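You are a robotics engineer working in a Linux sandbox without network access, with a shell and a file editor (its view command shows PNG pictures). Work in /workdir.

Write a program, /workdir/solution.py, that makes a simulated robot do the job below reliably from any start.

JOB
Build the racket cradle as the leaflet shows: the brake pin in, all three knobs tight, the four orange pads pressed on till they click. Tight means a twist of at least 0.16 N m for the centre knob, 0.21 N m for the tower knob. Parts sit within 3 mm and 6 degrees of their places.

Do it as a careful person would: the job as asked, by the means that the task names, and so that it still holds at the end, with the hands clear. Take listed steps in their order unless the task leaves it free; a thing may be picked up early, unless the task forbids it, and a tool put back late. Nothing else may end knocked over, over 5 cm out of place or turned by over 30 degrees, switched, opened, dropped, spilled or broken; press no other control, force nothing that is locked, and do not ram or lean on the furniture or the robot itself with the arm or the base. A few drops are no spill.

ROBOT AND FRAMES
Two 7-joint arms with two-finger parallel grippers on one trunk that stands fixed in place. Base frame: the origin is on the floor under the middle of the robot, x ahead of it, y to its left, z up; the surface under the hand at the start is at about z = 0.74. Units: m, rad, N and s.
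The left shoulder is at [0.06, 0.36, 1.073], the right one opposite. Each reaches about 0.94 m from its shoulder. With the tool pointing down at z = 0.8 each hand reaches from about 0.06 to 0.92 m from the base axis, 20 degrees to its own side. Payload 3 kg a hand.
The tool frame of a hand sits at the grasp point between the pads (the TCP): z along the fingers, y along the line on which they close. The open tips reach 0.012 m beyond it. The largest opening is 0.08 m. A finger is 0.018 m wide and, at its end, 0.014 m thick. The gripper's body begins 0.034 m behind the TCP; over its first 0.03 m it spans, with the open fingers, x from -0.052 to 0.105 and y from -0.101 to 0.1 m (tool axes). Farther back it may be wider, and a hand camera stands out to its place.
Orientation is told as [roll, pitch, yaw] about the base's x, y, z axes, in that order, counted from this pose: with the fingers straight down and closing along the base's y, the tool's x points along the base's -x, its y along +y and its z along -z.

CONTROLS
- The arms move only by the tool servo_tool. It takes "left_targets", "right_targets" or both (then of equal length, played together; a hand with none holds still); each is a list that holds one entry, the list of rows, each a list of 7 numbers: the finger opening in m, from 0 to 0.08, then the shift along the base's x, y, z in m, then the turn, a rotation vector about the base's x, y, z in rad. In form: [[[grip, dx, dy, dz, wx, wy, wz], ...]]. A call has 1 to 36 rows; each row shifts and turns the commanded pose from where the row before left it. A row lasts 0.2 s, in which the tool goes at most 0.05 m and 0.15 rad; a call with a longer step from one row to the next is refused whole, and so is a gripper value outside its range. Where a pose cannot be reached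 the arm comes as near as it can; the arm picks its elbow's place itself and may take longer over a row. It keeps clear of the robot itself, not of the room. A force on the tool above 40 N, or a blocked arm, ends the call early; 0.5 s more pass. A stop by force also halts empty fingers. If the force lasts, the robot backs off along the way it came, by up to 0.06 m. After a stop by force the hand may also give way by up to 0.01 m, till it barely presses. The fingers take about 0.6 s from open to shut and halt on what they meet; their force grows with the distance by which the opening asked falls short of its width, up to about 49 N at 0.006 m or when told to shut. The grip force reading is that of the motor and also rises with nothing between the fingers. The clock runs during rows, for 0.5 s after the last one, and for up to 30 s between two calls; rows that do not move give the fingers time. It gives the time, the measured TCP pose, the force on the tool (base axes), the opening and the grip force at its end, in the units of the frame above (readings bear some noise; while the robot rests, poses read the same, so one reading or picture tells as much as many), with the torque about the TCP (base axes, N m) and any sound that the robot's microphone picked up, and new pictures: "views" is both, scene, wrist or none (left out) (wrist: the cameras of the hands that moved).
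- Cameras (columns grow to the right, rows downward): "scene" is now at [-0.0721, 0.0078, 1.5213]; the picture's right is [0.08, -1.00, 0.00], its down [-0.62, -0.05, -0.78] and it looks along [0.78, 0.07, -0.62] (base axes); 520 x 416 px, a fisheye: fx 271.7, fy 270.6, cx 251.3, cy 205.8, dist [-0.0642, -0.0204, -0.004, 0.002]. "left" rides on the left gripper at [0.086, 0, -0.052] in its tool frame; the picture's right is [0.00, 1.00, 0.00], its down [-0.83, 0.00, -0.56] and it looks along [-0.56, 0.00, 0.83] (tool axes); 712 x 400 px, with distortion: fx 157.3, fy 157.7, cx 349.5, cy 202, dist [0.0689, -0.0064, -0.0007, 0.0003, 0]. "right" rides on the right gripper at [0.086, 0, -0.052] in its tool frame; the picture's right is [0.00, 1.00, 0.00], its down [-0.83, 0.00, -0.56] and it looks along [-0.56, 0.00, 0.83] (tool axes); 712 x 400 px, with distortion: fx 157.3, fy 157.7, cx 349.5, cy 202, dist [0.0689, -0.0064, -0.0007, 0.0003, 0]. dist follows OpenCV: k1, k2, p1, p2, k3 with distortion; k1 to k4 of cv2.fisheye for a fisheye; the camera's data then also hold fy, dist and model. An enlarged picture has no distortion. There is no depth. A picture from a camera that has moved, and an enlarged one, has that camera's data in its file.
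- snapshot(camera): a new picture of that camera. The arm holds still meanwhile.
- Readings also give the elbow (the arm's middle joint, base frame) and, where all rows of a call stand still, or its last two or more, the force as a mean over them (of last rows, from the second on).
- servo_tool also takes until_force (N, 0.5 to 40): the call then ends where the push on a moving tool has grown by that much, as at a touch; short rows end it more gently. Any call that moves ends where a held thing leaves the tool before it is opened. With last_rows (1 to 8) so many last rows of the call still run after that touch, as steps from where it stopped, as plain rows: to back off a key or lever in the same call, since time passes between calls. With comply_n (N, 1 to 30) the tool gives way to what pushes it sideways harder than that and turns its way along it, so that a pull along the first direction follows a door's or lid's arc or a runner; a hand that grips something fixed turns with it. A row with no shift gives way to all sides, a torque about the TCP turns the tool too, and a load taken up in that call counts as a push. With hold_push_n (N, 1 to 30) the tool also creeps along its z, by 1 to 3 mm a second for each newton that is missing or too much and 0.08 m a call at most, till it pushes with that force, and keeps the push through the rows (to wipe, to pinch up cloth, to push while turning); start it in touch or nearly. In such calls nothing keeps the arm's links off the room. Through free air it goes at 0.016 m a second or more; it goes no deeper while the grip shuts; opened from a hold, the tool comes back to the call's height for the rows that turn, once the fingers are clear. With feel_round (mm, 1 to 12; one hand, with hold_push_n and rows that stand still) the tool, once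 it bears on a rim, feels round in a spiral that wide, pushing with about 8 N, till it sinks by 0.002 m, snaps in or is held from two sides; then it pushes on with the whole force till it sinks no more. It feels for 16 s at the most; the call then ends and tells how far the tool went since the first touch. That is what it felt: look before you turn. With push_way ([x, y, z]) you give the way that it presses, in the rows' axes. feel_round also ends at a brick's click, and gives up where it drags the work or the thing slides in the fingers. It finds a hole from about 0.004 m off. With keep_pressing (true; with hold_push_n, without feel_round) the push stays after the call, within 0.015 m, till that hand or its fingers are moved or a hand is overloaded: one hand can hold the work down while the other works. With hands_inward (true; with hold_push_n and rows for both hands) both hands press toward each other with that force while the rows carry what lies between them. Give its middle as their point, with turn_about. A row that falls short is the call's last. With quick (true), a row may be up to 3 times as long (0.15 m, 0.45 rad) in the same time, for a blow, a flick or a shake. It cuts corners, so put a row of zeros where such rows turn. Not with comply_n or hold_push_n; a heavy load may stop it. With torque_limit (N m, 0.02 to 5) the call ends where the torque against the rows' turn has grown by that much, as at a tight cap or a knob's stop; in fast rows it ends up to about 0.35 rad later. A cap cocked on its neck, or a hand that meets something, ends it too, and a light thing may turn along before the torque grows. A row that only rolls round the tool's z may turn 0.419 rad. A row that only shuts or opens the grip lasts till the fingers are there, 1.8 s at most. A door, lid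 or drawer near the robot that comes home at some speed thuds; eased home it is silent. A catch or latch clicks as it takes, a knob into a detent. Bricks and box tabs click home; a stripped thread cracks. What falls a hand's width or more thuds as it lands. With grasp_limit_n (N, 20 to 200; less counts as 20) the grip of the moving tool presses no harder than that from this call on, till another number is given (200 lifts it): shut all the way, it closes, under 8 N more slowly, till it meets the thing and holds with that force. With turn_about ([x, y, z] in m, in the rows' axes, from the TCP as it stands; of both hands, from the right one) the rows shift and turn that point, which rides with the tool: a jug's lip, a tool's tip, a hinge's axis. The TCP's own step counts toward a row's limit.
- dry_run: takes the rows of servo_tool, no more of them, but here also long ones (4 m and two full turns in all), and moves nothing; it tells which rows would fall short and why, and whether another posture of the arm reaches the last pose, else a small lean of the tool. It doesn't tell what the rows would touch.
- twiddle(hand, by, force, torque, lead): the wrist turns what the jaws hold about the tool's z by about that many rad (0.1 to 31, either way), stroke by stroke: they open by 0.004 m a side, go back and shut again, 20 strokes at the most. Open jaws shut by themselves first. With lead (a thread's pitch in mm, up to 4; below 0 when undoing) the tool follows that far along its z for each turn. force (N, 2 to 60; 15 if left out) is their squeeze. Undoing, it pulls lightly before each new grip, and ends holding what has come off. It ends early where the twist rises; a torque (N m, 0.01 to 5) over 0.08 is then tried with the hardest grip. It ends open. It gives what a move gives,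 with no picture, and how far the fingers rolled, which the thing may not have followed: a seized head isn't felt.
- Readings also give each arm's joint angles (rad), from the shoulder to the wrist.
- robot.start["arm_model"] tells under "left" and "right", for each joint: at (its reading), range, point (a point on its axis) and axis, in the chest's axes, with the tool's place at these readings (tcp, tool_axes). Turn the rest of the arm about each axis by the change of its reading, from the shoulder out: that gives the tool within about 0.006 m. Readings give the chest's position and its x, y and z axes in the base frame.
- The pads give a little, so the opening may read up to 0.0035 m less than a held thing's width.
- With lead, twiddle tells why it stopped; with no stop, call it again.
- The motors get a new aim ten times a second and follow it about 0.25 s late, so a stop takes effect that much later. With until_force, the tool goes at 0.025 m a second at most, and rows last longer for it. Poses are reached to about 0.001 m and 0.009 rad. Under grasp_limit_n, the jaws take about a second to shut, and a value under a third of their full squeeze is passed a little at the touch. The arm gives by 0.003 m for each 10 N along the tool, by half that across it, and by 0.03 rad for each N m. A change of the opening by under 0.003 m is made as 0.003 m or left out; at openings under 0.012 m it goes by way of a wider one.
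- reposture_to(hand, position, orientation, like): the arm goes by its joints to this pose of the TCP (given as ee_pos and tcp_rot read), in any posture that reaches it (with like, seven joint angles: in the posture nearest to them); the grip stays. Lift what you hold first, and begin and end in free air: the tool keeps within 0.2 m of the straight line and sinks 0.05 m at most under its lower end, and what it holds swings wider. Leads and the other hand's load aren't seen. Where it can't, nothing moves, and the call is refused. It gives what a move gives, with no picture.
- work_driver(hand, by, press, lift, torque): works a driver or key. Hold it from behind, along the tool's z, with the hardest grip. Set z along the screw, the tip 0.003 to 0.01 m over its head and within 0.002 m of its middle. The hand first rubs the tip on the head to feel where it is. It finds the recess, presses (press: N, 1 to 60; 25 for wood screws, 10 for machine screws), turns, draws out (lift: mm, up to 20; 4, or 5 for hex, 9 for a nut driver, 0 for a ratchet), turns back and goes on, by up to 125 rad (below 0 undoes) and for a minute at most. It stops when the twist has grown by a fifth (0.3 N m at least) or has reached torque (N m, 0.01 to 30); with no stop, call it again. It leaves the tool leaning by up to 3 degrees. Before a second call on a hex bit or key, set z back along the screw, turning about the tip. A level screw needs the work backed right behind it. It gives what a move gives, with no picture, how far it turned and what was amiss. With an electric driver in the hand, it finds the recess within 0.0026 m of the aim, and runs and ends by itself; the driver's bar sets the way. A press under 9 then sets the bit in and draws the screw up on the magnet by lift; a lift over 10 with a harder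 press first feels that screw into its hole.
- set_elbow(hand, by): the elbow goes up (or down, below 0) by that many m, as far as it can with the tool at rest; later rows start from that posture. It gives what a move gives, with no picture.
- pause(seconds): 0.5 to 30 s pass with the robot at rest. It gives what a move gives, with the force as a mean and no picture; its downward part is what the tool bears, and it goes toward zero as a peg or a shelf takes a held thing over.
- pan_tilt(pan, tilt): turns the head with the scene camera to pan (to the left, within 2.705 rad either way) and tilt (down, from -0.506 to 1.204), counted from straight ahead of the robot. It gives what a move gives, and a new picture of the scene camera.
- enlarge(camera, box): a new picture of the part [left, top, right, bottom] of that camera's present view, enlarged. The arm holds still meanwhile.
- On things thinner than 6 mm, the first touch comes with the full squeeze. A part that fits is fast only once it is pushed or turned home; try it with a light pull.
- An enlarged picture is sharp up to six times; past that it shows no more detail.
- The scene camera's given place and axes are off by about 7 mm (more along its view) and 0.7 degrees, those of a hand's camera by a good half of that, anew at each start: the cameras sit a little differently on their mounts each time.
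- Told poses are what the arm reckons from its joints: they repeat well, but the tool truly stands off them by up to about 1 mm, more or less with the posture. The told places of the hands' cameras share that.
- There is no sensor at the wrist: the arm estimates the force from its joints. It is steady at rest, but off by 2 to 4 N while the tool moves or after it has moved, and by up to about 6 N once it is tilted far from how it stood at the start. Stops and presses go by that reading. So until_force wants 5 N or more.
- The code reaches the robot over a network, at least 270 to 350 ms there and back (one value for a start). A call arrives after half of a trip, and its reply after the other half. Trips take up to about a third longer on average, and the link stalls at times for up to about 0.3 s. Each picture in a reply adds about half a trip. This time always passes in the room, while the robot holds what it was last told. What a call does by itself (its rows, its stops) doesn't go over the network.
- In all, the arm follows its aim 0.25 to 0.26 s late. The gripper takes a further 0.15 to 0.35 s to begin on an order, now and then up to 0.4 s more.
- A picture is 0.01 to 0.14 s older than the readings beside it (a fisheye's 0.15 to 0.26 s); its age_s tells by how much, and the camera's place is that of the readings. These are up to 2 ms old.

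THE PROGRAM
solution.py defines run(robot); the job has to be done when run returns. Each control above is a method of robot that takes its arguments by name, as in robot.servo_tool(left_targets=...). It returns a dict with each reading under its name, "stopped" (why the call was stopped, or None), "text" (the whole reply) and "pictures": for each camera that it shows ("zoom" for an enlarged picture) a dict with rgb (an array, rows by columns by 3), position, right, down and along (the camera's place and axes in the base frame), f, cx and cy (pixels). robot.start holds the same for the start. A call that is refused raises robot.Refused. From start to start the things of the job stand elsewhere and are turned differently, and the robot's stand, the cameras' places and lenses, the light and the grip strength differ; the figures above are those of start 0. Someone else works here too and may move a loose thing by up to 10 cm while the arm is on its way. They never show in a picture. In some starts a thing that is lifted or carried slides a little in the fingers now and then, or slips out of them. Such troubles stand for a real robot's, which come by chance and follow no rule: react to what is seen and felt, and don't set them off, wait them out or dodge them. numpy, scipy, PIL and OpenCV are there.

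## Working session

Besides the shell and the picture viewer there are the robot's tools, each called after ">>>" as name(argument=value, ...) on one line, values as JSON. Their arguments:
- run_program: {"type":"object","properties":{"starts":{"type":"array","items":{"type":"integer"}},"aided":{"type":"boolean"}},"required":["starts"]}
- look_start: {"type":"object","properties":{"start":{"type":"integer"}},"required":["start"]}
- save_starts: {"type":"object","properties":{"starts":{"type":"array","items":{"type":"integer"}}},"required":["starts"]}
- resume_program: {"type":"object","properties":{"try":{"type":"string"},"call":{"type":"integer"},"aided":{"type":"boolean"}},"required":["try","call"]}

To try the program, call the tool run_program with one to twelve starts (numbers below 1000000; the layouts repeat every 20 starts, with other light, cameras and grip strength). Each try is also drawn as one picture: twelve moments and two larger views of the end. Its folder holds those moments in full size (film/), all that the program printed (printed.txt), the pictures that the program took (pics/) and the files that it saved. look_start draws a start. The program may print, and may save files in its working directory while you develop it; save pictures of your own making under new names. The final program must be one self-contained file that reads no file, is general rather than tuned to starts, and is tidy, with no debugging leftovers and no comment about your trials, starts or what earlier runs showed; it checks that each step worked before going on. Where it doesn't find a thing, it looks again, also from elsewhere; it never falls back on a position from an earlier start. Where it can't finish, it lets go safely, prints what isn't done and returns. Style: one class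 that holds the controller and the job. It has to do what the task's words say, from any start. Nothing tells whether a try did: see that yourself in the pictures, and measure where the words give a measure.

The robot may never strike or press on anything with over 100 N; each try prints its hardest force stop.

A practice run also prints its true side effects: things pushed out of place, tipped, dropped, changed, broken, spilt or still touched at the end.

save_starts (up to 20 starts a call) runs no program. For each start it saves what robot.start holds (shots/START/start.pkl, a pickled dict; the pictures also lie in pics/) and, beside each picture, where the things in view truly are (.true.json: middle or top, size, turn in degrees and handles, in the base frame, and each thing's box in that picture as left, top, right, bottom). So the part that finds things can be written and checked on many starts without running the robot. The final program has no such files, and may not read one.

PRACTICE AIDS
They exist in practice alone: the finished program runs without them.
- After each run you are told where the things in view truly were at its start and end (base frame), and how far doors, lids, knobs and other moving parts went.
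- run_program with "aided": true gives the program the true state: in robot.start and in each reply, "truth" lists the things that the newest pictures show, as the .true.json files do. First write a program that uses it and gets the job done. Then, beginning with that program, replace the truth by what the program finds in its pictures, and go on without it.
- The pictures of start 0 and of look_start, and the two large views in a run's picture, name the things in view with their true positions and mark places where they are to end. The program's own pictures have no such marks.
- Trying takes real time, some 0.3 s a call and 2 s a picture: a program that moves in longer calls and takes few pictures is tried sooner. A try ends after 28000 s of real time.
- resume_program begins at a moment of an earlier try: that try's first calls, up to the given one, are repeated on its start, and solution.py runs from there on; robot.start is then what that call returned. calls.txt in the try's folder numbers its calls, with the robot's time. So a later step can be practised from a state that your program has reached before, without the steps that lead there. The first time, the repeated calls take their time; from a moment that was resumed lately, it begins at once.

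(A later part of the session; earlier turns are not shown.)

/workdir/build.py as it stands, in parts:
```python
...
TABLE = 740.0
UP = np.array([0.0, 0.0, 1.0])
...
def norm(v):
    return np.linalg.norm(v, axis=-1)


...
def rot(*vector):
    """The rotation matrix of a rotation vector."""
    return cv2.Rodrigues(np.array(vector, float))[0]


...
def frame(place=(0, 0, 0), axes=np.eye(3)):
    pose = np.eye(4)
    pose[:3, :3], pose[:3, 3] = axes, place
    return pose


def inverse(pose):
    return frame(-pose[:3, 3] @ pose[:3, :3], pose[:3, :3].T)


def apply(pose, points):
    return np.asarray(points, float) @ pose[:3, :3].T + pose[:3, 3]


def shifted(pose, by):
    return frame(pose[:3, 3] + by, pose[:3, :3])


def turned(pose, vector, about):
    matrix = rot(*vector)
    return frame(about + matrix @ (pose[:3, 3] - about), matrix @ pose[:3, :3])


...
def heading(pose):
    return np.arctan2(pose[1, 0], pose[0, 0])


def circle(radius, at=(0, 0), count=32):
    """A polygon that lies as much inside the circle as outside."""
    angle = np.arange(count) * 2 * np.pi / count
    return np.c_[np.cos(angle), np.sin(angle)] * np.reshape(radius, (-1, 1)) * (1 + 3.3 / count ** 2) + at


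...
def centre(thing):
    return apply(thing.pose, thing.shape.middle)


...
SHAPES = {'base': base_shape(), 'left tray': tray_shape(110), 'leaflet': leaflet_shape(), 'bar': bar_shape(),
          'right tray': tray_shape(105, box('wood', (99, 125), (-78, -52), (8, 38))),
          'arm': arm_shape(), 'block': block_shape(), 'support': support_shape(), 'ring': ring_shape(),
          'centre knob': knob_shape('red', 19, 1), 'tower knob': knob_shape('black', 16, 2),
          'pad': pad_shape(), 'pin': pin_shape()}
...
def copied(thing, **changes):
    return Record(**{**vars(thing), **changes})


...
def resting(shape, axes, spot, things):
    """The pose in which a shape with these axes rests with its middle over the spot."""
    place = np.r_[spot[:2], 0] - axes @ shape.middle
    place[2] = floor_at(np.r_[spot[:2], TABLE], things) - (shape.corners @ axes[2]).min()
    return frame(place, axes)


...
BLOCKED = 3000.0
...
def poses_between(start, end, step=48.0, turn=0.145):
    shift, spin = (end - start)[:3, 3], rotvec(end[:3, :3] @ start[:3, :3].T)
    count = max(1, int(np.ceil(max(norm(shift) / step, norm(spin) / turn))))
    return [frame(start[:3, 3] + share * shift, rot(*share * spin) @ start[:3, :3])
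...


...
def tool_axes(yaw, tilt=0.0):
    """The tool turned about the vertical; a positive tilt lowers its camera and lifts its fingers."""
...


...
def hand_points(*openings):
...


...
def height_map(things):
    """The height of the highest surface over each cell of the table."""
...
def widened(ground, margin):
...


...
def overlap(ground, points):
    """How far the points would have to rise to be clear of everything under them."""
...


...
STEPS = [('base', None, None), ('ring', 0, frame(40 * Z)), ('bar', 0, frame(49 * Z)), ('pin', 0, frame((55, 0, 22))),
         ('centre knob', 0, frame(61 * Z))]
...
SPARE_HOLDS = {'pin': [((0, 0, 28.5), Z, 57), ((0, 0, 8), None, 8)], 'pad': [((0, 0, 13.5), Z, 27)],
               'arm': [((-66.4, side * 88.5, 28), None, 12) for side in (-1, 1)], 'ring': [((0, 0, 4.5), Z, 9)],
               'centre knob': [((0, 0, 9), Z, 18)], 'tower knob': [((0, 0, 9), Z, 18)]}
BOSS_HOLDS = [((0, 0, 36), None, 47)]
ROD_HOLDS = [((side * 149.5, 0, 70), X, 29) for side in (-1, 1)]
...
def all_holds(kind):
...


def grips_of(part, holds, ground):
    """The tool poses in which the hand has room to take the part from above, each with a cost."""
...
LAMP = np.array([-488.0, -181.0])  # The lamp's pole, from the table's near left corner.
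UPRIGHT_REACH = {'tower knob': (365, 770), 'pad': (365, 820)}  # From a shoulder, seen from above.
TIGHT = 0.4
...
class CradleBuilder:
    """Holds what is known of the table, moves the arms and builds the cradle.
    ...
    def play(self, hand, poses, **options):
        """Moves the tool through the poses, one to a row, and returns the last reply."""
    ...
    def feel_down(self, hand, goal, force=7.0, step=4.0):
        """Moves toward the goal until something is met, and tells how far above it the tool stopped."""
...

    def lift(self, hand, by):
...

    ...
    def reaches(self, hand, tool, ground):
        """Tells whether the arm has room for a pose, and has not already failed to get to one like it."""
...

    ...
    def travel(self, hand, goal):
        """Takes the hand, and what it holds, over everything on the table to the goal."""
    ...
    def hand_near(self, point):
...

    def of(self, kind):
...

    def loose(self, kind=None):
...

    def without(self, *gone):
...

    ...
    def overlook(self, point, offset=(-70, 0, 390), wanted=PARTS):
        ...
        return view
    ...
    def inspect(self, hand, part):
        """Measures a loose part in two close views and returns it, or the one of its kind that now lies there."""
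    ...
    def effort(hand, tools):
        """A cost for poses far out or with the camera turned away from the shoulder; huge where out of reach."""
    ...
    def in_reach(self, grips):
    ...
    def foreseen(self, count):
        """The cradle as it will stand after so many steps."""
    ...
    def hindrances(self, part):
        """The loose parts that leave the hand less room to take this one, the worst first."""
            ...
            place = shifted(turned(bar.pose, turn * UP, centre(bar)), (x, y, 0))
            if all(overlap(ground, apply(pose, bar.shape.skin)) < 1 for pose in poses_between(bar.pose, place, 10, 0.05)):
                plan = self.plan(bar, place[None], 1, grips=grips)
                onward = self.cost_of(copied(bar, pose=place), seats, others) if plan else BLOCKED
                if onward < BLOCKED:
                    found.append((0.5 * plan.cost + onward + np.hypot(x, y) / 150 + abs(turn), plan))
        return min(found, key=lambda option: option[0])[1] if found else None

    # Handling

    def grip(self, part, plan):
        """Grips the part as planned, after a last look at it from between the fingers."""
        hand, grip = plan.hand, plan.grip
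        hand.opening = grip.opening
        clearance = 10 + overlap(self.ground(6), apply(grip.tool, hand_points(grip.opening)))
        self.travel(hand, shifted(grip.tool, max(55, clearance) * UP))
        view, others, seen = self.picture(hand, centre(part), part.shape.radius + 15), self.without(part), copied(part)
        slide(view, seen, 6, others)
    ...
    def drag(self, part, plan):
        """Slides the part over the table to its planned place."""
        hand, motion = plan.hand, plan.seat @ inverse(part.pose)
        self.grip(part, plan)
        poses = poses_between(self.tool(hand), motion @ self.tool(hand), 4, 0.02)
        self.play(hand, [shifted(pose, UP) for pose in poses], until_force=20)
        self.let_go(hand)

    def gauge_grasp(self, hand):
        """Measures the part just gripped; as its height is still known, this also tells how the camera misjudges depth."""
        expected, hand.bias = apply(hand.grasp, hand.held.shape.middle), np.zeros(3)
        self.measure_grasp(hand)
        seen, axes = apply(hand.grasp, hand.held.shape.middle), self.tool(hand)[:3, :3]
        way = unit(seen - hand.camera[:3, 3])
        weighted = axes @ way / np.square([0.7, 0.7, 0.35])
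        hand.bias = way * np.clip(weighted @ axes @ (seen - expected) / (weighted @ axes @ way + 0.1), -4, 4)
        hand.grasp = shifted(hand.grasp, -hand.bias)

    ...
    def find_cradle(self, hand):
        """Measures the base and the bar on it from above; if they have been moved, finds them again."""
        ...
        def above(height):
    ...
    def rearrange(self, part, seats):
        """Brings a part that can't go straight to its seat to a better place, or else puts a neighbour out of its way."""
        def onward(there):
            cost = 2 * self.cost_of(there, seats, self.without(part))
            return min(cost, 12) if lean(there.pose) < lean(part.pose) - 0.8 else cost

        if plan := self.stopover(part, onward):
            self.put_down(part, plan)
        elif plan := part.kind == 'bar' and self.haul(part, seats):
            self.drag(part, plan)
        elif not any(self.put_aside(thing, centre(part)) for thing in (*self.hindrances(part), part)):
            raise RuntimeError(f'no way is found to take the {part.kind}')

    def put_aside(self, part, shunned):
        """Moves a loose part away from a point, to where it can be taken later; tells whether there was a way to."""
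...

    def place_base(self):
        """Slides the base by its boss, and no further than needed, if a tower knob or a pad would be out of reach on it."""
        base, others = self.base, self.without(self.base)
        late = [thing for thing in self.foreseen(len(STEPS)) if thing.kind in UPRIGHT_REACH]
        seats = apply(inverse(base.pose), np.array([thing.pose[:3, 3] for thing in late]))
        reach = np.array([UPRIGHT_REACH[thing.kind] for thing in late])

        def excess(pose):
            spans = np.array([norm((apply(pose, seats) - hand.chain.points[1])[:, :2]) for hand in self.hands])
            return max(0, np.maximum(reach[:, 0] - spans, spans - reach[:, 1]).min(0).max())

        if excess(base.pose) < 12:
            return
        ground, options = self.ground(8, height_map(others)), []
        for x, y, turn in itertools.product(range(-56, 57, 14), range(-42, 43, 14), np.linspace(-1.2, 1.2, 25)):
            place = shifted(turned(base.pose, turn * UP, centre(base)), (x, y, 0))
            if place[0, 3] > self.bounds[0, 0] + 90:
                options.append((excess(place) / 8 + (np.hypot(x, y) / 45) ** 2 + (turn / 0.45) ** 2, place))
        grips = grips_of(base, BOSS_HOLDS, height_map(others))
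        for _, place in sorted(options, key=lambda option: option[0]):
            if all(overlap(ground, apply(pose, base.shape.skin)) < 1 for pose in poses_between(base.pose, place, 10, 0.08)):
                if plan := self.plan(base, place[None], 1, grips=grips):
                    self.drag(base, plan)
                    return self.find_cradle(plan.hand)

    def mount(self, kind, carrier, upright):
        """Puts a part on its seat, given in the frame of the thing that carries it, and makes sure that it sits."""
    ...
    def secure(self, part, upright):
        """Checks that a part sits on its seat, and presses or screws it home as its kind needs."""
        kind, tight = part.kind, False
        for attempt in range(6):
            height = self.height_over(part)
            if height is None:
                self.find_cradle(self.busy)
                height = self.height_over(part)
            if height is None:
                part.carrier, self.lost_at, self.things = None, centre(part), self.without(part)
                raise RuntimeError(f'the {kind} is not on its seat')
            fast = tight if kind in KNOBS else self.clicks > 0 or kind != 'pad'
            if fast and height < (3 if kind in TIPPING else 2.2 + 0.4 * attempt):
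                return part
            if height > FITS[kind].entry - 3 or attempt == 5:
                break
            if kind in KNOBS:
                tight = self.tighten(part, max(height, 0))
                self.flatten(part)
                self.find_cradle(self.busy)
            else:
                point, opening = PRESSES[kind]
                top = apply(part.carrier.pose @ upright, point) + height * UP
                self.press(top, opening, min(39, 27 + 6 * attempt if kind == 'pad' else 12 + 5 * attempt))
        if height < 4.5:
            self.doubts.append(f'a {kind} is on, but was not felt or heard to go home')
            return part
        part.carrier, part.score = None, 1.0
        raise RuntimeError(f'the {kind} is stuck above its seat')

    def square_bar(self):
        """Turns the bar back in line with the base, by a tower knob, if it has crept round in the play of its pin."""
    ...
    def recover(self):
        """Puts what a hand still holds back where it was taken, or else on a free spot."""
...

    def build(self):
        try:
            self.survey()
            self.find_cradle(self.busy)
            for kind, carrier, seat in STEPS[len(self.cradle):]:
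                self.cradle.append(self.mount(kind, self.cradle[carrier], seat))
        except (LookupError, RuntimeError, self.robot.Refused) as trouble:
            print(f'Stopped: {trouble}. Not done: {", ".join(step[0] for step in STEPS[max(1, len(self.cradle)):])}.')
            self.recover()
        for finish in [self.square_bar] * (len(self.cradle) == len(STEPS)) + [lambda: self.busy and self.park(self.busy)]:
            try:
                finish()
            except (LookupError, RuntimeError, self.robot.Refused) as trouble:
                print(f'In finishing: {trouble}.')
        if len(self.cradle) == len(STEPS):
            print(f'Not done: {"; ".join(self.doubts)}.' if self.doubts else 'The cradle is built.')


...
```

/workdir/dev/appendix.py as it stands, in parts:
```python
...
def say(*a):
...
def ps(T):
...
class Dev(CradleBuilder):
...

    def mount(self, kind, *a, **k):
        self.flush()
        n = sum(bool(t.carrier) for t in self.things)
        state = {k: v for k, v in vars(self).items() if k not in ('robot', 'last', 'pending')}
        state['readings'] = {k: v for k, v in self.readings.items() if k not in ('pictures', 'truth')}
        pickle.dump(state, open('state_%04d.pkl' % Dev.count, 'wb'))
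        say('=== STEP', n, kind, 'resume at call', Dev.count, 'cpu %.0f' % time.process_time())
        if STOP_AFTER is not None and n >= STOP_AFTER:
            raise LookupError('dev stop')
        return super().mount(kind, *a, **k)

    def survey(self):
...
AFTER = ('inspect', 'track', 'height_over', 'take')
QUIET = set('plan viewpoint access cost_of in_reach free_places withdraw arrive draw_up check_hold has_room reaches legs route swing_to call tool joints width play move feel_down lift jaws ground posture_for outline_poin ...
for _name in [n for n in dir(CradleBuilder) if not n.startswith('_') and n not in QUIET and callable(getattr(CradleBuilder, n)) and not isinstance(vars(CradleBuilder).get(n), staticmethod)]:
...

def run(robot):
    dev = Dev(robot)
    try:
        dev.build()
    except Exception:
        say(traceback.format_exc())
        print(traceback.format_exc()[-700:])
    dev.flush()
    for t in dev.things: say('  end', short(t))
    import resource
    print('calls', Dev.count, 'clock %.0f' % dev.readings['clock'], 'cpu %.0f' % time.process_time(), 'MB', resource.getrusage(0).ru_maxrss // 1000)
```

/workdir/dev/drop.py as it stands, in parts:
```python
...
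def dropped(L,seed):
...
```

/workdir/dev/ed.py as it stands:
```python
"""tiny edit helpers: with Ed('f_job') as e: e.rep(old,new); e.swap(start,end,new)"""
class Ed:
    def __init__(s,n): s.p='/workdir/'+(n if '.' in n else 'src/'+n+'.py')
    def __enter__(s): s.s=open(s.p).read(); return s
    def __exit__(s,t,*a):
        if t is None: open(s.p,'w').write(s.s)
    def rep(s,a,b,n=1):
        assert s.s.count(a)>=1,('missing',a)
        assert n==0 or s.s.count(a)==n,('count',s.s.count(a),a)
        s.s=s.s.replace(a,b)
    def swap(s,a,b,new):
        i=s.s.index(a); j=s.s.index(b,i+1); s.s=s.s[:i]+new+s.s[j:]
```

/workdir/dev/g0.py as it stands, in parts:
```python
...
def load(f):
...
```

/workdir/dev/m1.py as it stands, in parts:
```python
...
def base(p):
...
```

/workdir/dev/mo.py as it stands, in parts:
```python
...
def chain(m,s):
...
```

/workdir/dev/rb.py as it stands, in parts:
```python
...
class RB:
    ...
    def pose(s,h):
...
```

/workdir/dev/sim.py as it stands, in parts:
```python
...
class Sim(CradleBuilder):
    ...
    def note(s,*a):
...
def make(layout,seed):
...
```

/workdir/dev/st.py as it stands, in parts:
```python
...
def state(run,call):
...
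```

```bash
cd /workdir; export OMP_NUM_THREADS=1 OPENBLAS_NUM_THREADS=1; grep -n -A16 "^def resting" src/*.py | cut -d- -f3- | cut -c1-170; cat dev/mk.py; cat > /tmp/e.py <<'E'
exec(open('/workdir/dev/ed.py').read())
with Ed('e_reach') as e:
    e.rep("""               'arm': [((-66.4, side * 88.5, 28), None, 12) for side in (-1, 1)], 'ring': [((0, 0, 4.5), Z, 9)],
               'centre knob': [((0, 0, 9), Z, 18)], 'tower knob': [((0, 0, 9), Z, 18)]}""",
"""               'arm': [((10, 0, 4), Y, 40)] + [((-66.4, side * 88.5, 28), None, 12) for side in (-1, 1)],
               'ring': [((0, 0, 4.5), Z, 9)], 'centre knob': [((0, 0, 9), Z, 18)], 'tower knob': [((0, 0, 9), Z, 18)]}""")
with Ed('f_job') as e:
    e.rep("    # Handling\n", '''    def touches(self, part, ground):
        """The poses in which the shut fingertips of a hand can bear on the top of a part, the most upright first."""
        own, points, found = height_map([part]), hand_points(0), []
        spots = {tuple(apply(part.pose, point).round()) for point, _, _ in all_holds(part.kind)[:3]}
        for tilt, spot, yaw in itertools.product((0, 0.35, -0.35, 0.7, -0.7), sorted(spots), np.arange(24) * np.pi / 12):
            tool = frame(spot, tool_axes(yaw, tilt))
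            tool = shifted(tool, overlap(own, apply(tool, points[points[:, 2] > 11])) * UP)
            if overlap(own, apply(tool, points)) < 0.5 and overlap(ground, apply(tool, points)) < -3:
                found += [(hand, tool) for hand in self.hands
                          if self.effort(hand, tool) < BLOCKED and self.reaches(hand, tool, ground)]
        return found

    def outlets(self, part):
        """The straight slides that are free and bring a part to where it can be gripped, the shortest first."""
        others, skin = self.without(part), apply(part.pose, part.shape.skin)
        heights = height_map(others)
        low = height_map([thing for thing in others if apply(thing.pose, thing.shape.corners)[:, 2].min() < skin[:, 2].max()])
        for length, way in itertools.product((40, 70, 110, 150), np.c_[circle(1, count=16), np.zeros(16)]):
            spot = centre(part) + length * way
            there = copied(part, pose=resting(part.shape, part.pose[:3, :3], spot, others))
            if (np.abs(spot[:2] - self.bounds.mean(0)) < np.ptp(self.bounds, axis=0) / 2 - 50).all() and all(
                    overlap(low, skin + step * way) < 2.5 for step in range(10, length + 1, 10)):
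                if len(self.in_reach(grips_of(there, all_holds(part.kind), widened(heights, 12)))) > 1:
                    yield length * way

    # Handling
''')
    e.rep("    def gauge_grasp(", '''    def coax(self, part):
        """Slides a part that no grip can get at into the open, under the fingertips; tells whether there was a way to."""
        ground, points = self.ground(3, height_map(self.without(part))), hand_points(0)
        touches = self.touches(part, ground)
        for shift, (hand, tool) in itertools.product(self.outlets(part) if touches else [], touches):
            poses = poses_between(tool, shifted(tool, shift), 5)
            if all(overlap(ground, apply(pose, points)) < -3 for pose in poses) and self.reaches(hand, poses[-1], ground):
                hand.opening = 0
                self.travel(hand, shifted(tool, 20 * UP))
                self.feel_down(hand, shifted(tool, -4 * UP), force=6, step=1.5)
                start = shifted(self.tool(hand), -3 * UP)
                self.play(hand, [start, *poses_between(start, shifted(start, shift), 5)], until_force=25)
                self.lift(hand, 30)
                part.pose = resting(part.shape, part.pose[:3, :3], centre(part) + shift, self.without(part))
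                self.lost_at = centre(part)
                self.overlook(self.lost_at, wanted=[part.kind])
                return True
        return False

    def gauge_grasp(''')
    e.rep("""        elif not any(self.put_aside(thing, centre(part)) for thing in (*self.hindrances(part), part)):
""", """        elif not (any(self.put_aside(thing, centre(part)) for thing in (*self.hindrances(part), part)) or self.coax(part)):
""")
E
python /tmp/e.py; cat > dev/stuck.py <<'E'
import sys; A=sys.argv[1:]; sys.argv=['x']
exec(open('/workdir/dev/drop.py').read())
def run1(a):
    global print
    import builtins
    if a=='wall':
        c=make(1,0); s=state('027_start1',335); c.things,c.cradle,c.base=s.things,s.cradle,s.base; step=10; p=c.loose('support')[0]; c.step=9
    else: c,p,step=dropped(*a)
    out=[]; print=lambda *x: out.append(' '.join(map(str,x))); t=time.process_time(); where='%s %s base %s'%(p.kind,ps(p.pose),apply(inverse(c.base.pose),centre(p))[:2].round())
    old=Sim.coax
    def coax(s,part):
        r=CradleBuilder.coax(s,part); part.true=part.pose; s.note('coax',r); out.append('coax%d'%r); return r
    Sim.coax=coax
    kind,car,seat=STEPS[step]; c.things=c.without(*[o for o in c.loose(kind) if o is not p]); n=SHAPES[kind].count; SHAPES[kind].count=len(c.of(kind))
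    try: c.mount(kind,c.cradle[car],seat); ok=True
    except LookupError: ok=False
    SHAPES[kind].count=n; print=builtins.print
    return ok,'%s %s %s cpu%.0f puts%d %s'%(a,'ok' if ok else 'FAIL',where,time.process_time()-t,c.puts,dict(collections.Counter(o.split(': ')[-1][:30] for o in out)))
jobs=[eval(x) for x in A] or ['wall']+pickle.load(open('/workdir/dev/stuck.pkl','rb'))
import multiprocessing as mp
sys.modules['x']=sys.modules['__main__']
res=[]
for ok,line in (map(run1,jobs) if len(jobs)<2 else mp.Pool(2).imap(run1,jobs)):
    res.append(ok); print(line[:200],flush=True)
print(sum(res),len(res))
E
cd dev; time python stuck.py
```

```text
src/d_finding.py:91:def resting(shape, axes, spot, things):
    """The pose in which a shape with these axes rests with its middle over the spot."""
    place = np.r_[spot[:2], 0] - axes @ shape.middle
    place[2] = floor_at(np.r_[spot[:2], TABLE], things) - (shape.corners @ axes[2]).min()
    return frame(place, axes)


def grounded(thing, things):
    """The thing's pose, put exactly on its floor if it is nearly there."""
    gap = min(corner[2] - floor_at(corner, things) for corner in apply(thing.pose, thing.shape.corners))
    return shifted(thing.pose, -gap * UP * (abs(gap) < 2.5))


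src/d_finding.py:104:def resting_on_sight(view, shape, axes, pixel, things):
    pose = resting(shape, axes, on_level(view, pixel, TABLE + 20), things)
    for _ in range(2):
        pose = resting(shape, axes, on_level(view, pixel, apply(pose, shape.middle)[2]), things)
    return pose


def rest_axes(shape, step):
    for index, (rest, period) in enumerate(shape.rests):
        for yaw in np.arange(0, max(period, 1e-3) - 1e-6, step):
            yield index, rot(0, 0, yaw) @ rest


def outline_guesses(view, kind, patch, evidence, things):
    """Slides the outline of every resting pose over a patch of pixels, and rates the best overlap of each."""
    shape = SHAPES[kind]
    colours = sorted({solid.colour for solid in shape.solids}, key=lambda colour: colour != shape.colour)
"""mk.py [final] [resume=path] [stop=n] : builds solution.py from src"""
import sys,glob,subprocess
code=''.join(open(f).read() for f in sorted(glob.glob('/workdir/src/*.py')))
open('/workdir/build.py','w').write(code)
a=dict(x.split('=') if '=' in x else (x,1) for x in sys.argv[1:])
if 'final' not in a:
    app=open('/workdir/dev/appendix.py').read()
    if 'resume' in a: app=app.replace('RESUME = None','RESUME = %r'%('/workdir/runs/'+a['resume']))
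    if 'stop' in a: app=app.replace('STOP_AFTER = None','STOP_AFTER = '+a['stop'])
    code+=app
    if 'extra' in a: code+=open('/workdir/dev/'+a['extra']).read()
compile(code,'solution.py','exec')
open('/workdir/solution.py','w').write(code)
print('built',len(code.split('\n')),'lines',a)
wall ok support (544.2 764.0 753.2 | yaw 114.2 lean 94.3) base [ 485. -401.] cpu11 puts1 {'coax1': 1}
(7, 0) FAIL pad (527.1 -2.0 761.5 | yaw 109.0 lean 0.0) base [  8. -45.] cpu53 puts0 {'coax0': 8, 'no way is found to take the pa': 8}
(8, 0) ok tower knob (324.3 -98.8 758.0 | yaw -174.5 lean 180.0) base [-161.  -66.] cpu15 puts1 {'coax0': 5, 'no way is found to take the to': 5}
(9, 0) ok arm (897.3 447.5 755.8 | yaw 173.8 lean 149.0) base [-417.  416.] cpu12 puts1 {}
(12, 0) FAIL tower knob (794.7 62.7 740.0 | yaw -43.3 lean 0.0) base [150. -83.] cpu12 puts0 {'coax0': 8, 'no way is found to take the to': 8}
(13, 0) FAIL pad (842.2 -28.4 767.0 | yaw -19.4 lean 180.0) base [ 42. 157.] cpu16 puts0 {'coax0': 8, 'no way is found to take the pa': 8}
(14, 0) ok centre knob (896.0 79.1 758.6 | yaw -91.5 lean 90.0) base [307.   3.] cpu7 puts0 {'coax1': 2}
(7, 1) ok pin (535.3 -88.7 749.0 | yaw 27.5 lean 90.0) base [120. -67.] cpu6 puts1 {'coax1': 1}
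(11, 1) ok support (550.9 360.4 748.0 | yaw 39.3 lean 0.0) base [-159.   75.] cpu4 puts0 {'coax1': 1}
(18, 1) ok arm (651.3 58.4 755.8 | yaw -166.8 lean 149.0) base [  84. -135.] cpu34 puts2 {'coax1': 1}
(9, 2) FAIL tower knob (563.2 -157.7 763.7 | yaw -93.4 lean 90.0) base [187.  37.] cpu14 puts0 {'coax0': 8, 'no way is found to take the to': 8}
(16, 2) FAIL pad (851.8 14.3 740.0 | yaw -11.2 lean 0.0) base [210. 120.] cpu19 puts0 {'coax0': 8, 'no way is found to take the pa': 8}
(3, 3) ok arm (654.5 451.5 763.8 | yaw -141.3 lean 149.0) base [-305.   -0.] cpu24 puts1 {'coax1': 1}
(4, 3) FAIL pad (438.2 125.0 788.5 | yaw -116.6 lean 180.0) base [27. 39.] cpu14 puts0 {'coax0': 8, 'no way is found to take the pa': 8}
(1, 4) ok arm (786.8 425.6 763.8 | yaw 40.5 lean 149.0) base [  95. -311.] cpu33 puts2 {'coax1': 1}
(2, 4) ok tower knob (595.2 11.8 755.7 | yaw 10.7 lean 90.0) base [-71. 116.] cpu4 puts0 {'coax1': 1}
(5, 4) ok arm (619.6 599.3 755.8 | yaw -93.5 lean 149.0) base [ 271. -460.] cpu14 puts2 {}
(8, 4) ok arm (442.6 395.0 763.8 | yaw 173.5 lean 149.0) base [118. 366.] cpu16 puts2 {}
(18, 4) ok support (759.3 228.9 753.0 | yaw -88.1 lean 90.0) base [181.  22.] cpu10 puts1 {'coax1': 1}
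(5, 5) ok pad (366.3 -11.8 752.0 | yaw 106.3 lean 90.0) base [-90. 131.] cpu4 puts0 {'coax1': 1}
(11, 5) ok pad (749.0 -319.9 760.0 | yaw -155.9 lean 90.0) base [ 447. -249.] cpu5 puts0 {'coax1': 1}
(14, 5) FAIL pad (795.2 180.6 740.0 | yaw -52.2 lean 0.0) base [178.  49.] cpu14 puts0 {'coax0': 8, 'no way is found to take the pa': 8}
(2, 6) ok centre knob (586.4 70.7 780.1 | yaw 172.4 lean 90.0) base [-47.  42.] cpu4 puts0 {'coax1': 1}
(6, 6) FAIL tower knob (543.5 57.7 740.0 | yaw 16.0 lean 0.0) base [122. 105.] cpu11 puts0 {'coax0': 8, 'no way is found to take the to': 8}
(16, 6) ok arm (755.1 241.4 755.8 | yaw 142.8 lean 149.0) base [  2. 161.] cpu11 puts2 {}
(10, 7) ok arm (502.1 443.4 763.8 | yaw -173.1 lean 149.0) base [-376.  -64.] cpu12 puts1 {}
(12, 7) ok pin (810.9 -240.8 749.0 | yaw 162.7 lean 90.0) base [  50. -341.] cpu7 puts1 {'coax1': 1}
(15, 7) ok arm (612.6 523.8 763.8 | yaw -13.2 lean 149.0) base [-316.    4.] cpu11 puts1 {}
(16, 7) ok arm (804.4 107.0 755.8 | yaw -84.3 lean 149.0) base [ 69. 139.] cpu55 puts2 {'coax1': 3}
(4, 8) ok arm (648.7 234.8 755.8 | yaw 166.1 lean 149.0) base [-239.   82.] cpu57 puts2 {'coax1': 2}
(6, 8) ok arm (728.2 375.4 763.8 | yaw -24.0 lean 149.0) base [-242.  142.] cpu13 puts2 {}
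(9, 8) ok arm (513.0 345.8 763.8 | yaw -64.9 lean 149.0) base [-353.  -26.] cpu12 puts1 {}
(19, 8) FAIL pad (568.5 0.7 740.0 | yaw 27.8 lean 0.0) base [-199.   -1.] cpu15 puts0 {'coax0': 8, 'no way is found to take the pa': 8}
(1, 9) FAIL tower knob (508.2 82.3 755.7 | yaw -92.8 lean 90.0) base [16. 88.] cpu10 puts0 {'coax0': 8, 'no way is found to take the to': 8}
(2, 9) FAIL pad (514.3 95.2 761.5 | yaw -79.3 lean 0.0) base [28. 41.] cpu13 puts0 {'coax0': 8, 'no way is found to take the pa': 8}
(7, 9) ok arm (576.1 392.8 763.8 | yaw -173.1 lean 149.0) base [-329.  189.] cpu10 puts1 {}
(19, 9) ok arm (766.0 277.8 755.8 | yaw -47.4 lean 149.0) base [  92. -196.] cpu150 puts1 {'coax1': 8, 'the arm could not be brought t': 1}
(3, 11) ok arm (735.7 487.1 763.8 | yaw 64.0 lean 149.0) base [-280.   32.] cpu9 puts1 {}
(13, 11) FAIL pad (697.1 -127.3 760.0 | yaw -177.0 lean 90.0) base [169.  44.] cpu6 puts0 {'coax0': 8, 'no way is found to take the pa': 8}
(14, 11) ok centre knob (715.6 112.4 758.6 | yaw -102.7 lean 90.0) base [131. -51.] cpu13 puts1 {'coax1': 1}
(11, 12) FAIL pad (782.4 97.0 767.0 | yaw -160.6 lean 180.0) base [193.  68.] cpu16 puts0 {'coax0': 8, 'no way is found to take the pa': 8}
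(4, 13) ok pad (453.0 232.3 788.5 | yaw -26.1 lean 180.0) base [-41. -45.] cpu63 puts1 {'coax0': 4, 'no way is found to take the pa': 4, 'coax1': 1}
(7, 13) ok centre knob (865.1 44.7 758.6 | yaw 126.9 lean 90.0) base [ 90. 294.] cpu7 puts1 {'coax1': 1}
(8, 13) ok tower knob (449.5 -43.2 777.2 | yaw 24.1 lean 90.0) base [-25. -53.] cpu4 puts0 {'coax1': 1}
(9, 13) FAIL tower knob (552.9 77.1 777.2 | yaw 80.3 lean 90.0) base [-46.  43.] cpu21 puts0 {'coax0': 8, 'no way is found to take the to': 8}
(19, 13) ok arm (620.3 461.6 763.8 | yaw -125.3 lean 149.0) base [ 286. -119.] cpu28 puts1 {'coax1': 1}
(7, 14) FAIL tower knob (709.2 -71.7 758.0 | yaw 69.5 lean 180.0) base [141.  97.] cpu10 puts0 {'coax0': 8, 'no way is found to take the to': 8}
(16, 14) ok ring (829.0 -84.4 740.0 | yaw -169.8 lean 0.0) base [286.  53.] cpu5 puts0 {'coax1': 1}
33 48
real	7m43.328s
user	13m25.989s
sys	1m49.727s
```

```bash
cd /workdir; export OMP_NUM_THREADS=1 OPENBLAS_NUM_THREADS=1; cat > /tmp/e.py <<'E'
exec(open('/workdir/dev/ed.py').read())
with Ed('e_reach') as e:
    e.rep("BOSS_HOLDS = [((0, 0, 36)", "BOSS_HOLDS = [((0, 0, 40)")
with Ed('f_job') as e:
    e.swap("    def place_base(self):", "    def mount(", '''    def place_base(self):
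        """Slides the base, if need be, to where all of the cradle will be within reach."""
        for _ in range(3):
            plan = self.base_shift()
            if not plan:
                return
            self.attempt(self.drag, self.base, plan)
            self.things = self.without(self.base) + [self.base]
            self.find_cradle(plan.hand)

''')
    e.rep("    def touches(self, part, ground):", '''    def base_shift(self):
        """A plan for the least slide of the base that brings the seats of knobs and pads within reach; None if they are."""
        base, heights = self.base, height_map(self.without(self.base))
        late = [thing for thing in self.foreseen(len(STEPS)) if thing.kind in REACH]
        seats = apply(inverse(base.pose), np.array([thing.pose[:3, 3] for thing in late]))
        nearest, farthest = np.transpose([REACH[thing.kind] for thing in late])

        def excess(pose):
            spans = np.array([norm((apply(pose, seats) - hand.chain.points[1])[:, :2]) for hand in self.hands])
            return max(0, np.maximum(nearest - spans, spans - farthest).min(0).max())

        if excess(base.pose) < 12:
            return None
        ground, grips, options = self.ground(8, heights), grips_of(base, BOSS_HOLDS, heights), []
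        for x, y, turn in itertools.product(range(-56, 57, 14), range(-42, 43, 14), np.linspace(-1.2, 1.2, 25)):
            place = shifted(turned(base.pose, turn * UP, centre(base)), (x, y, 0))
            if place[0, 3] > self.bounds[0, 0] + 90 and excess(place) < excess(base.pose) - 8:
                options.append((excess(place) / 8 + (np.hypot(x, y) / 45) ** 2 + (turn / 0.45) ** 2, place))
        for _, place in sorted(options, key=lambda option: option[0]):
            if all(overlap(ground, apply(pose, base.shape.skin)) < 1 for pose in poses_between(base.pose, place, 10, 0.08)):
                if plan := self.plan(base, place[None], 1, grips=grips):
                    return plan
        return None

    def touches(self, part, ground):''')
    e.rep("UPRIGHT_REACH = {'tower knob': (365, 770), 'pad': (365, 820)}  # From a shoulder, seen from above.", "REACH = {'tower knob': (365, 770), 'pad': (365, 820)}  # How near to a shoulder and how far from it these can be fastened.")
    e.swap("    def build(self):", "\n\ndef run(robot)", '''    def attempt(self, action, *arguments):
        """Carries out an action; if it fails, says why and empties the hands."""
        try:
            action(*arguments)
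        except (LookupError, RuntimeError, self.robot.Refused) as trouble:
            print(f'Broke off: {trouble}.')
            self.recover()

    def assemble(self):
        self.survey()
        self.find_cradle(self.busy)
        self.place_base()
        for kind, carrier, seat in STEPS[len(self.cradle):]:
            self.cradle.append(self.mount(kind, self.cradle[carrier], seat))
        self.square_bar()

    def build(self):
        self.attempt(self.assemble)
        if self.busy:
            self.attempt(self.park, self.busy)
        undone = [f'a {kind} is not on' for kind, _, _ in STEPS[max(1, len(self.cradle)):]] + self.doubts
        print(f'Not done: {"; ".join(undone)}.' if undone else 'The cradle is built.')
''')
E
python /tmp/e.py; sed -i "s/QUIET = set('plan /QUIET = set('assemble attempt foreseen touches outlets plan /" dev/appendix.py; cat > dev/x_coax.py <<'E'


REACH['pad'] = (365, 740)
def assemble(self):
    self.survey(); self.find_cradle(self.busy); self.place_base()
    for kind in ('pad', 'tower knob', 'support', 'pin', 'ring', 'block', 'pad'):
        for part in self.loose(kind):
            try:
                part = self.inspect(self.hand_near(centre(part)), part)
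                before = centre(part)
                if self.coax(part):
                    say('COAXED', kind, before.round(), self.lost_at.round()); break
            except RuntimeError as e:
                say('ERR', e)
Dev.assemble = assemble
E
python dev/mk.py extra=x_coax.py
```

```text
built 2368 lines {'extra': 'x_coax.py'}
```

>>> run_program(starts=[13,12], aided=true)

```text
start 13: the program ran to its end; ended at 303 s after 126 calls; force stops 0; side effects: none; picture: runs/028_start13/film.png
truly, at the start (base frame, m): cradle base middle [0.707, 0.061, 0.78], turned -108.0 degrees; thrust ring middle [0.852, -0.205, 0.752], turned 90.0 degrees; turntable bar middle [0.899, 0.112, 0.79], turned -93.0 degrees; brake pin middle [0.706, -0.202, 0.757], turned 25.0 degrees; tower block middle [0.778, -0.228, 0.773], turned -159.0 degrees; shoulder arm middle [0.873, 0.441, 0.776], turned -6.0 degrees; head support middle [0.667, 0.515, 0.775], turned -96.0 degrees; tower block middle [0.775, -0.289, 0.773], turned -168.0 degrees; shoulder arm middle [0.759, 0.452, 0.776], turned -6.0 degrees; head support middle [0.657, 0.411, 0.775], turned -96.0 degrees; centre knob middle [0.852, -0.14, 0.757], turned 90.0 degrees; tower knob middle [0.695, -0.13, 0.757], turned -137.0 degrees; shoulder pad middle [0.603, -0.191, 0.761], turned -6.0 degrees; shoulder pad middle [0.658, -0.195, 0.761], turned -121.0 degrees; tower knob middle [0.705, -0.255, 0.757], turned 90.0 degrees; shoulder pad middle [0.617, -0.257, 0.761], turned 10.0 degrees
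truly, at the end (base frame, m): cradle base middle [0.665, 0.058, 0.78], turned -104.0 degrees; thrust ring middle [0.853, -0.205, 0.752], turned 90.0 degrees; turntable bar middle [0.899, 0.112, 0.79], turned -93.0 degrees; brake pin middle [0.722, -0.198, 0.757], turned -156.0 degrees; tower block middle [0.779, -0.228, 0.773], turned -159.0 degrees; shoulder arm middle [0.873, 0.441, 0.776], turned -6.0 degrees; head support middle [0.695, 0.544, 0.775], turned -96.0 degrees; tower block middle [0.816, -0.288, 0.773], turned -168.0 degrees; shoulder arm middle [0.759, 0.452, 0.776], turned -6.0 degrees; head support middle [0.657, 0.411, 0.775], turned -96.0 degrees; centre knob middle [0.853, -0.14, 0.757], turned 90.0 degrees; tower knob middle [0.696, -0.13, 0.757], turned -137.0 degrees; shoulder pad middle [0.604, -0.191, 0.761], turned -6.0 degrees; shoulder pad middle [0.687, -0.198, 0.76], turned -90.0 degrees; tower knob middle [0.667, -0.255, 0.757], turned 90.0 degrees; shoulder pad middle [0.618, -0.257, 0.761], turned 10.0 degrees
Not done: a ring is not on; a bar is not on; a pin is not on; a centre knob is not on; a block is not on; a block is not on; a arm is not on; a arm is not on; a support is not on; a support is not on; a tower knob is not on; a tower knob is not on; a pad is not on; a pad is not on; a pad is not on; a pad is not on.
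calls 126 clock 302 cpu 44 MB 190

start 12: the program ran to its end; ended at 264 s after 112 calls; force stops 0; side effects: none; picture: runs/028_start12/film.png
truly, at the start (base frame, m): cradle base middle [0.623, 0.07, 0.78], turned 26.0 degrees; thrust ring middle [0.752, -0.205, 0.752], turned 90.0 degrees; turntable bar middle [0.811, 0.107, 0.79], turned -80.0 degrees; brake pin middle [0.706, -0.203, 0.757], turned -168.0 degrees; tower block middle [0.68, -0.149, 0.773], turned -90.0 degrees; shoulder arm middle [0.732, 0.49, 0.776], turned -4.0 degrees; head support middle [0.514, 0.567, 0.775], turned 67.0 degrees; tower block middle [0.66, -0.291, 0.773], turned -119.0 degrees; shoulder arm middle [0.617, 0.499, 0.776], turned -4.0 degrees; head support middle [0.517, 0.417, 0.775], turned -109.0 degrees; centre knob middle [0.741, -0.137, 0.757], turned 76.0 degrees; tower knob middle [0.595, -0.14, 0.757], turned -151.0 degrees; shoulder pad middle [0.685, -0.086, 0.753], turned 145.0 degrees; shoulder pad middle [0.591, -0.3, 0.761], turned 104.0 degrees; tower knob middle [0.592, -0.247, 0.757], turned -167.0 degrees; shoulder pad middle [0.533, -0.231, 0.761], turned 90.0 degrees
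truly, at the end (base frame, m): cradle base middle [0.615, 0.078, 0.78], turned 27.0 degrees; thrust ring middle [0.753, -0.204, 0.752], turned 90.0 degrees; turntable bar middle [0.811, 0.107, 0.79], turned -80.0 degrees; brake pin middle [0.704, -0.203, 0.757], turned -168.0 degrees; tower block middle [0.681, -0.148, 0.773], turned -90.0 degrees; shoulder arm middle [0.732, 0.49, 0.776], turned -4.0 degrees; head support middle [0.514, 0.567, 0.775], turned 67.0 degrees; tower block middle [0.698, -0.29, 0.773], turned -119.0 degrees; shoulder arm middle [0.617, 0.499, 0.776], turned -4.0 degrees; head support middle [0.555, 0.432, 0.775], turned -109.0 degrees; centre knob middle [0.742, -0.136, 0.757], turned 76.0 degrees; tower knob middle [0.596, -0.14, 0.757], turned -151.0 degrees; shoulder pad middle [0.685, -0.086, 0.753], turned 145.0 degrees; shoulder pad middle [0.592, -0.3, 0.761], turned 104.0 degrees; tower knob middle [0.629, -0.232, 0.757], turned -167.0 degrees; shoulder pad middle [0.547, -0.226, 0.76], turned 102.0 degrees
Not done: a ring is not on; a bar is not on; a pin is not on; a centre knob is not on; a block is not on; a block is not on; a arm is not on; a arm is not on; a support is not on; a support is not on; a tower knob is not on; a tower knob is not on; a pad is not on; a pad is not on; a pad is not on; a pad is not on.
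calls 112 clock 264 cpu 52 MB 189
```

```bash
cd /workdir; grep -h "COAXED\|ERR" runs/028_start1[23]/log.txt; grep -h -A7 "> coax ring\|> coax pin" runs/028_start12/log.txt | cut -c1-190 | head -24; grep -A12 "> drag base" runs/028_start13/log.txt | cut -c1-200
```

```text
COAXED pad [ 533. -230.  762.] [ 571. -215.  762.]
COAXED tower knob [ 593. -246.  757.] [ 630. -231.  757.]
COAXED support [516. 417. 775.] [553. 433. 775.]
ERR the pin is not where it was
COAXED block [ 661. -291.  773.] [ 701. -291.  773.]
COAXED pad [ 533. -283.  762.] [ 571. -267.  762.]
COAXED tower knob [ 704. -255.  757.] [ 663. -255.  757.]
COAXED support [669. 515. 775.] [698. 544. 775.]
COAXED pin [ 702. -203.  759.] [ 740. -187.  759.]
COAXED block [ 774. -289.  773.] [ 814. -289.  773.]
COAXED pad [ 657. -195.  762.] [ 698. -195.  762.]
> coax ring(752.5 -204.5 748.0 | yaw 3.6 lean 0.0) s0.87
< coax False 
> inspect right block(661.0 -291.0 747.3 | yaw 60.5 lean 0.1) s0.80
  #92 t207 servo_t r 4  (677.4 -220.0 872.0 | yaw 44.7 slant 0.3) w0.0 F[0, -2, 0] Tz-0.16 q3 0.22 ey-339  
  #93 picture 31 attempt/assemble/inspect
  > notice rec [block]
  #94 t211 repostu r 0  (682.4 -221.2 871.1 | yaw 105.2 slant 0.2) w0.0 F[-3, -2, 0] Tz-0.15 q3 0.03 ey-314  
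  #95 picture 32 attempt/assemble/inspect
  > drag base(705.7 60.3 740.0 | yaw -107.9 lean 0.0) s0.69 plan[right c0.52 take(705.7 60.3 784.2 | yaw 27.1 slant 11.5) w47 o61 early0.0 seat(663.7 60.3 740.0 | yaw -102.2 lean 0.0)]
    > grip base(705.7 60.3 740.0 | yaw -107.9 lean 0.0) s0.69 plan[right c0.52 take(705.7 60.3 784.2 | yaw 27.1 slant 11.5) w47 o61 early0.0 seat(663.7 60.3 740.0 | yaw -102.2 lean 0.0)]
      #45 t110 servo_t r 13  (706.1 61.6 838.6 | yaw 26.9 slant 11.3) w61.0 F[-2, 1, -2] Tz-0.01 q3 0.17 ey-217  
      #46 picture 19 attempt/assemble/place_base/attempt/drag/grip
      #47 t113 servo_t r 9 {'until_force': 7.0} (705.4 61.0 794.9 | yaw 27.0 slant 11.7) w61.0 F[-3, 1, 2] Tz0.09 q3 0.15 ey-212  
      #48 t115 servo_t r 5 {'until_force': 7.0} (705.9 60.4 784.4 | yaw 26.9 slant 11.1) w61.0 F[-3, 0, 2] Tz0.03 q3 0.15 ey-211  
      #49 t117 servo_t r 1 {'grasp_limit_n': 200} (705.8 60.6 784.7 | yaw 26.9 slant 11.1) w46.6 F[-4, 2, 2] Tz0.33 q3 0.15 ey-211  
    #50 t120 servo_t r 11 {'until_force': 20} (674.6 55.0 785.8 | yaw 31.1 slant 11.5) w46.6 F[-12, -2, 2] Tz-0.43 q3 0.16 ey-217 stopped in row 11 (right hand): TOUCH 
    > let_go right
      #51 t122 servo_t r 1  (674.7 55.0 785.9 | yaw 30.7 slant 11.5) w60.7 F[0, 2, -1] Tz-0.08 q3 0.16 ey-216  
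      #52 t124 servo_t r 4  (677.8 55.5 830.5 | yaw 31.2 slant 12.0) w60.7 F[-2, 1, -2] Tz-0.06 q3 0.18 ey-224  
    < let_go base(675.2 55.1 741.1 | yaw -103.9 lean 0.5) s0.69 
  > find_cradle right
--
  > drag base(681.2 58.3 741.1 | yaw -106.4 lean 0.5) s0.69 plan[right c0.28 take(680.8 58.3 785.3 | yaw 28.6 slant 0.5) w47 o61 early0.0 seat(653.2 58.3 741.1 | yaw -100.7 lean 0.5)]
    > grip base(681.2 58.3 741.1 | yaw -106.4 lean 0.5) s0.69 plan[right c0.28 take(680.8 58.3 785.3 | yaw 28.6 slant 0.5) w47 o61 early0.0 seat(653.2 58.3 741.1 | yaw -100.7 lean 0.5)]
      #56 t132 servo_t r 10  (680.8 59.0 841.4 | yaw 28.8 slant 0.3) w60.7 F[-2, 0, 1] Tz-0.01 q3 0.18 ey-212  
      #57 picture 21 attempt/assemble/place_base/attempt/drag/grip
      #58 t136 servo_t r 10 {'until_force': 7.0} (681.0 58.7 795.6 | yaw 28.5 slant 0.6) w60.7 F[-1, 2, 0] Tz0.12 q3 0.17 ey-207  
      #59 t138 servo_t r 5 {'until_force': 7.0} (681.2 58.8 785.1 | yaw 28.5 slant 0.6) w60.7 F[0, 0, 1] Tz0.09 q3 0.17 ey-205  
      #60 t140 servo_t r 1 {'grasp_limit_n': 200} (681.1 58.9 785.1 | yaw 28.5 slant 0.6) w46.6 F[-1, 0, 1] Tz0.17 q3 0.17 ey-205  
    #61 t142 servo_t r 8 {'until_force': 20} (659.8 55.0 786.1 | yaw 33.3 slant 1.1) w46.6 F[12, 0, 0] Tz-0.50 q3 0.18 ey-211  
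    > let_go right
      #62 t144 servo_t r 1  (659.8 54.9 786.1 | yaw 33.3 slant 1.1) w60.7 F[-2, 1, 0] Tz-0.09 q3 0.18 ey-211  
      #63 t146 servo_t r 4  (652.9 57.7 830.3 | yaw 34.2 slant 0.7) w60.7 F[0, 2, -2] Tz-0.03 q3 0.20 ey-216  
    < let_go base(660.4 55.0 742.1 | yaw -101.7 lean 1.0) s0.69 
  > find_cradle right
```

```bash
cd /workdir; export OMP_NUM_THREADS=1 OPENBLAS_NUM_THREADS=1; cat > /tmp/e.py <<'E'
exec(open('/workdir/dev/ed.py').read())
with Ed('f_job') as e:
    e.rep("""            self.things = self.without(self.base) + [self.base]
""", """            self.base.pose = frame(np.r_[self.base.pose[:2, 3], TABLE], rot(0, 0, heading(self.base.pose)))
            self.things = self.without(self.base) + [self.base]
""")
    e.rep("for pose in poses], until_force=20)", "for pose in poses], until_force=30)")
    e.rep("""        undone = [f'a {kind} is not on' for kind, _, _ in STEPS[max(1, len(self.cradle)):]] + self.doubts
        print(f'Not done: {"; ".join(undone)}.' if undone else 'The cradle is built.')
""", """        undone = self.doubts + [kind for kind, _, _ in STEPS[max(1, len(self.cradle)):]]
        print(f'Not done: {", ".join(undone)}.' if undone else 'The cradle is built.')
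""")
    e.rep("self.doubts.append(f'a {kind} is on, but was not felt or heard to go home')", "self.doubts.append(f'{kind} (it is on, but was not felt or heard to go home)')")
E
python /tmp/e.py; grep -B9 "ERR the pin" runs/028_start12/log.txt | cut -c1-170; grep "found pin" runs/028_start12/log.txt;  grep -n -B3 -A28 "STEP 2 pin" runs/027_start12/log.txt | grep "inspect\|take\|picture" | cut -c1-200
```

```text
  > park left
    #83 t189 servo_t l 11  (329.4 445.0 1118.9 | yaw -90.2 slant 0.4) w0.0 F[0, 1, 1] Tz-0.03 q3 -0.37 ey425  
  #84 t193 repostu r 0  (777.7 -156.7 867.6 | yaw -14.9 slant 0.0) w0.0 F[0, -1, -1] Tz-0.14 q3 0.02 ey-283  
  #85 picture 27 attempt/assemble/inspect
  > notice rec [pin]
  #86 t196 servo_t r 4  (778.7 -202.2 869.0 | yaw 14.9 slant 0.2) w0.0 F[-1, -2, 0] Tz-0.07 q3 0.11 ey-312  
  #87 picture 28 attempt/assemble/inspect
  > notice rec [pin]
  ! RuntimeError the pin is not where it was
ERR the pin is not where it was
  found pin(707.9 -163.5 744.4 | yaw -21.0 lean 29.8) s0.49
215-    > inspect right pin(713.9 -227.9 757.4 | yaw -168.5 lean 90.0) s0.46
219-      #88 picture 30 fetch/inspect
222-      #90 picture 31 fetch/inspect
223-    < inspect pin(715.4 -230.3 757.1 | yaw -167.4 lean 90.1) s0.55 pin(715.4 -230.4 756.6 | yaw -167.4 lean 90.1) s0.55 cpu 1.6
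224-    > take pin(715.4 -230.3 757.1 | yaw -167.4 lean 90.1) s0.55 plan[right c5.09 take(705.8 -187.4 761.2 | yaw -77.4 slant 0.0) w18 o28 early10.8 seat(671.5 95.1 762.0 | yaw -153.5 lean 0.0)]
225-      > grip pin(715.4 -230.3 757.1 | yaw -167.4 lean 90.1) s0.55 plan[right c5.09 take(705.8 -187.4 761.2 | yaw -77.4 slant 0.0) w18 o28 early10.8 seat(671.5 95.1 762.0 | yaw -153.5 lean 0.0)]
227-        #92 picture 32 fetch/take/grip
233-          #96 picture 33 fetch/take/gauge_grasp/measure_grasp
237-    < take  pin(715.0 -231.0 757.1 | yaw -167.7 lean 90.1) s0.55 
238-  < fetch plan[right c5.09 take(705.8 -187.4 761.2 | yaw -77.4 slant 0.0) w18 o28 early10.8 seat(671.5 95.1 762.0 | yaw -153.5 lean 0.0)] cpu 2.0
```

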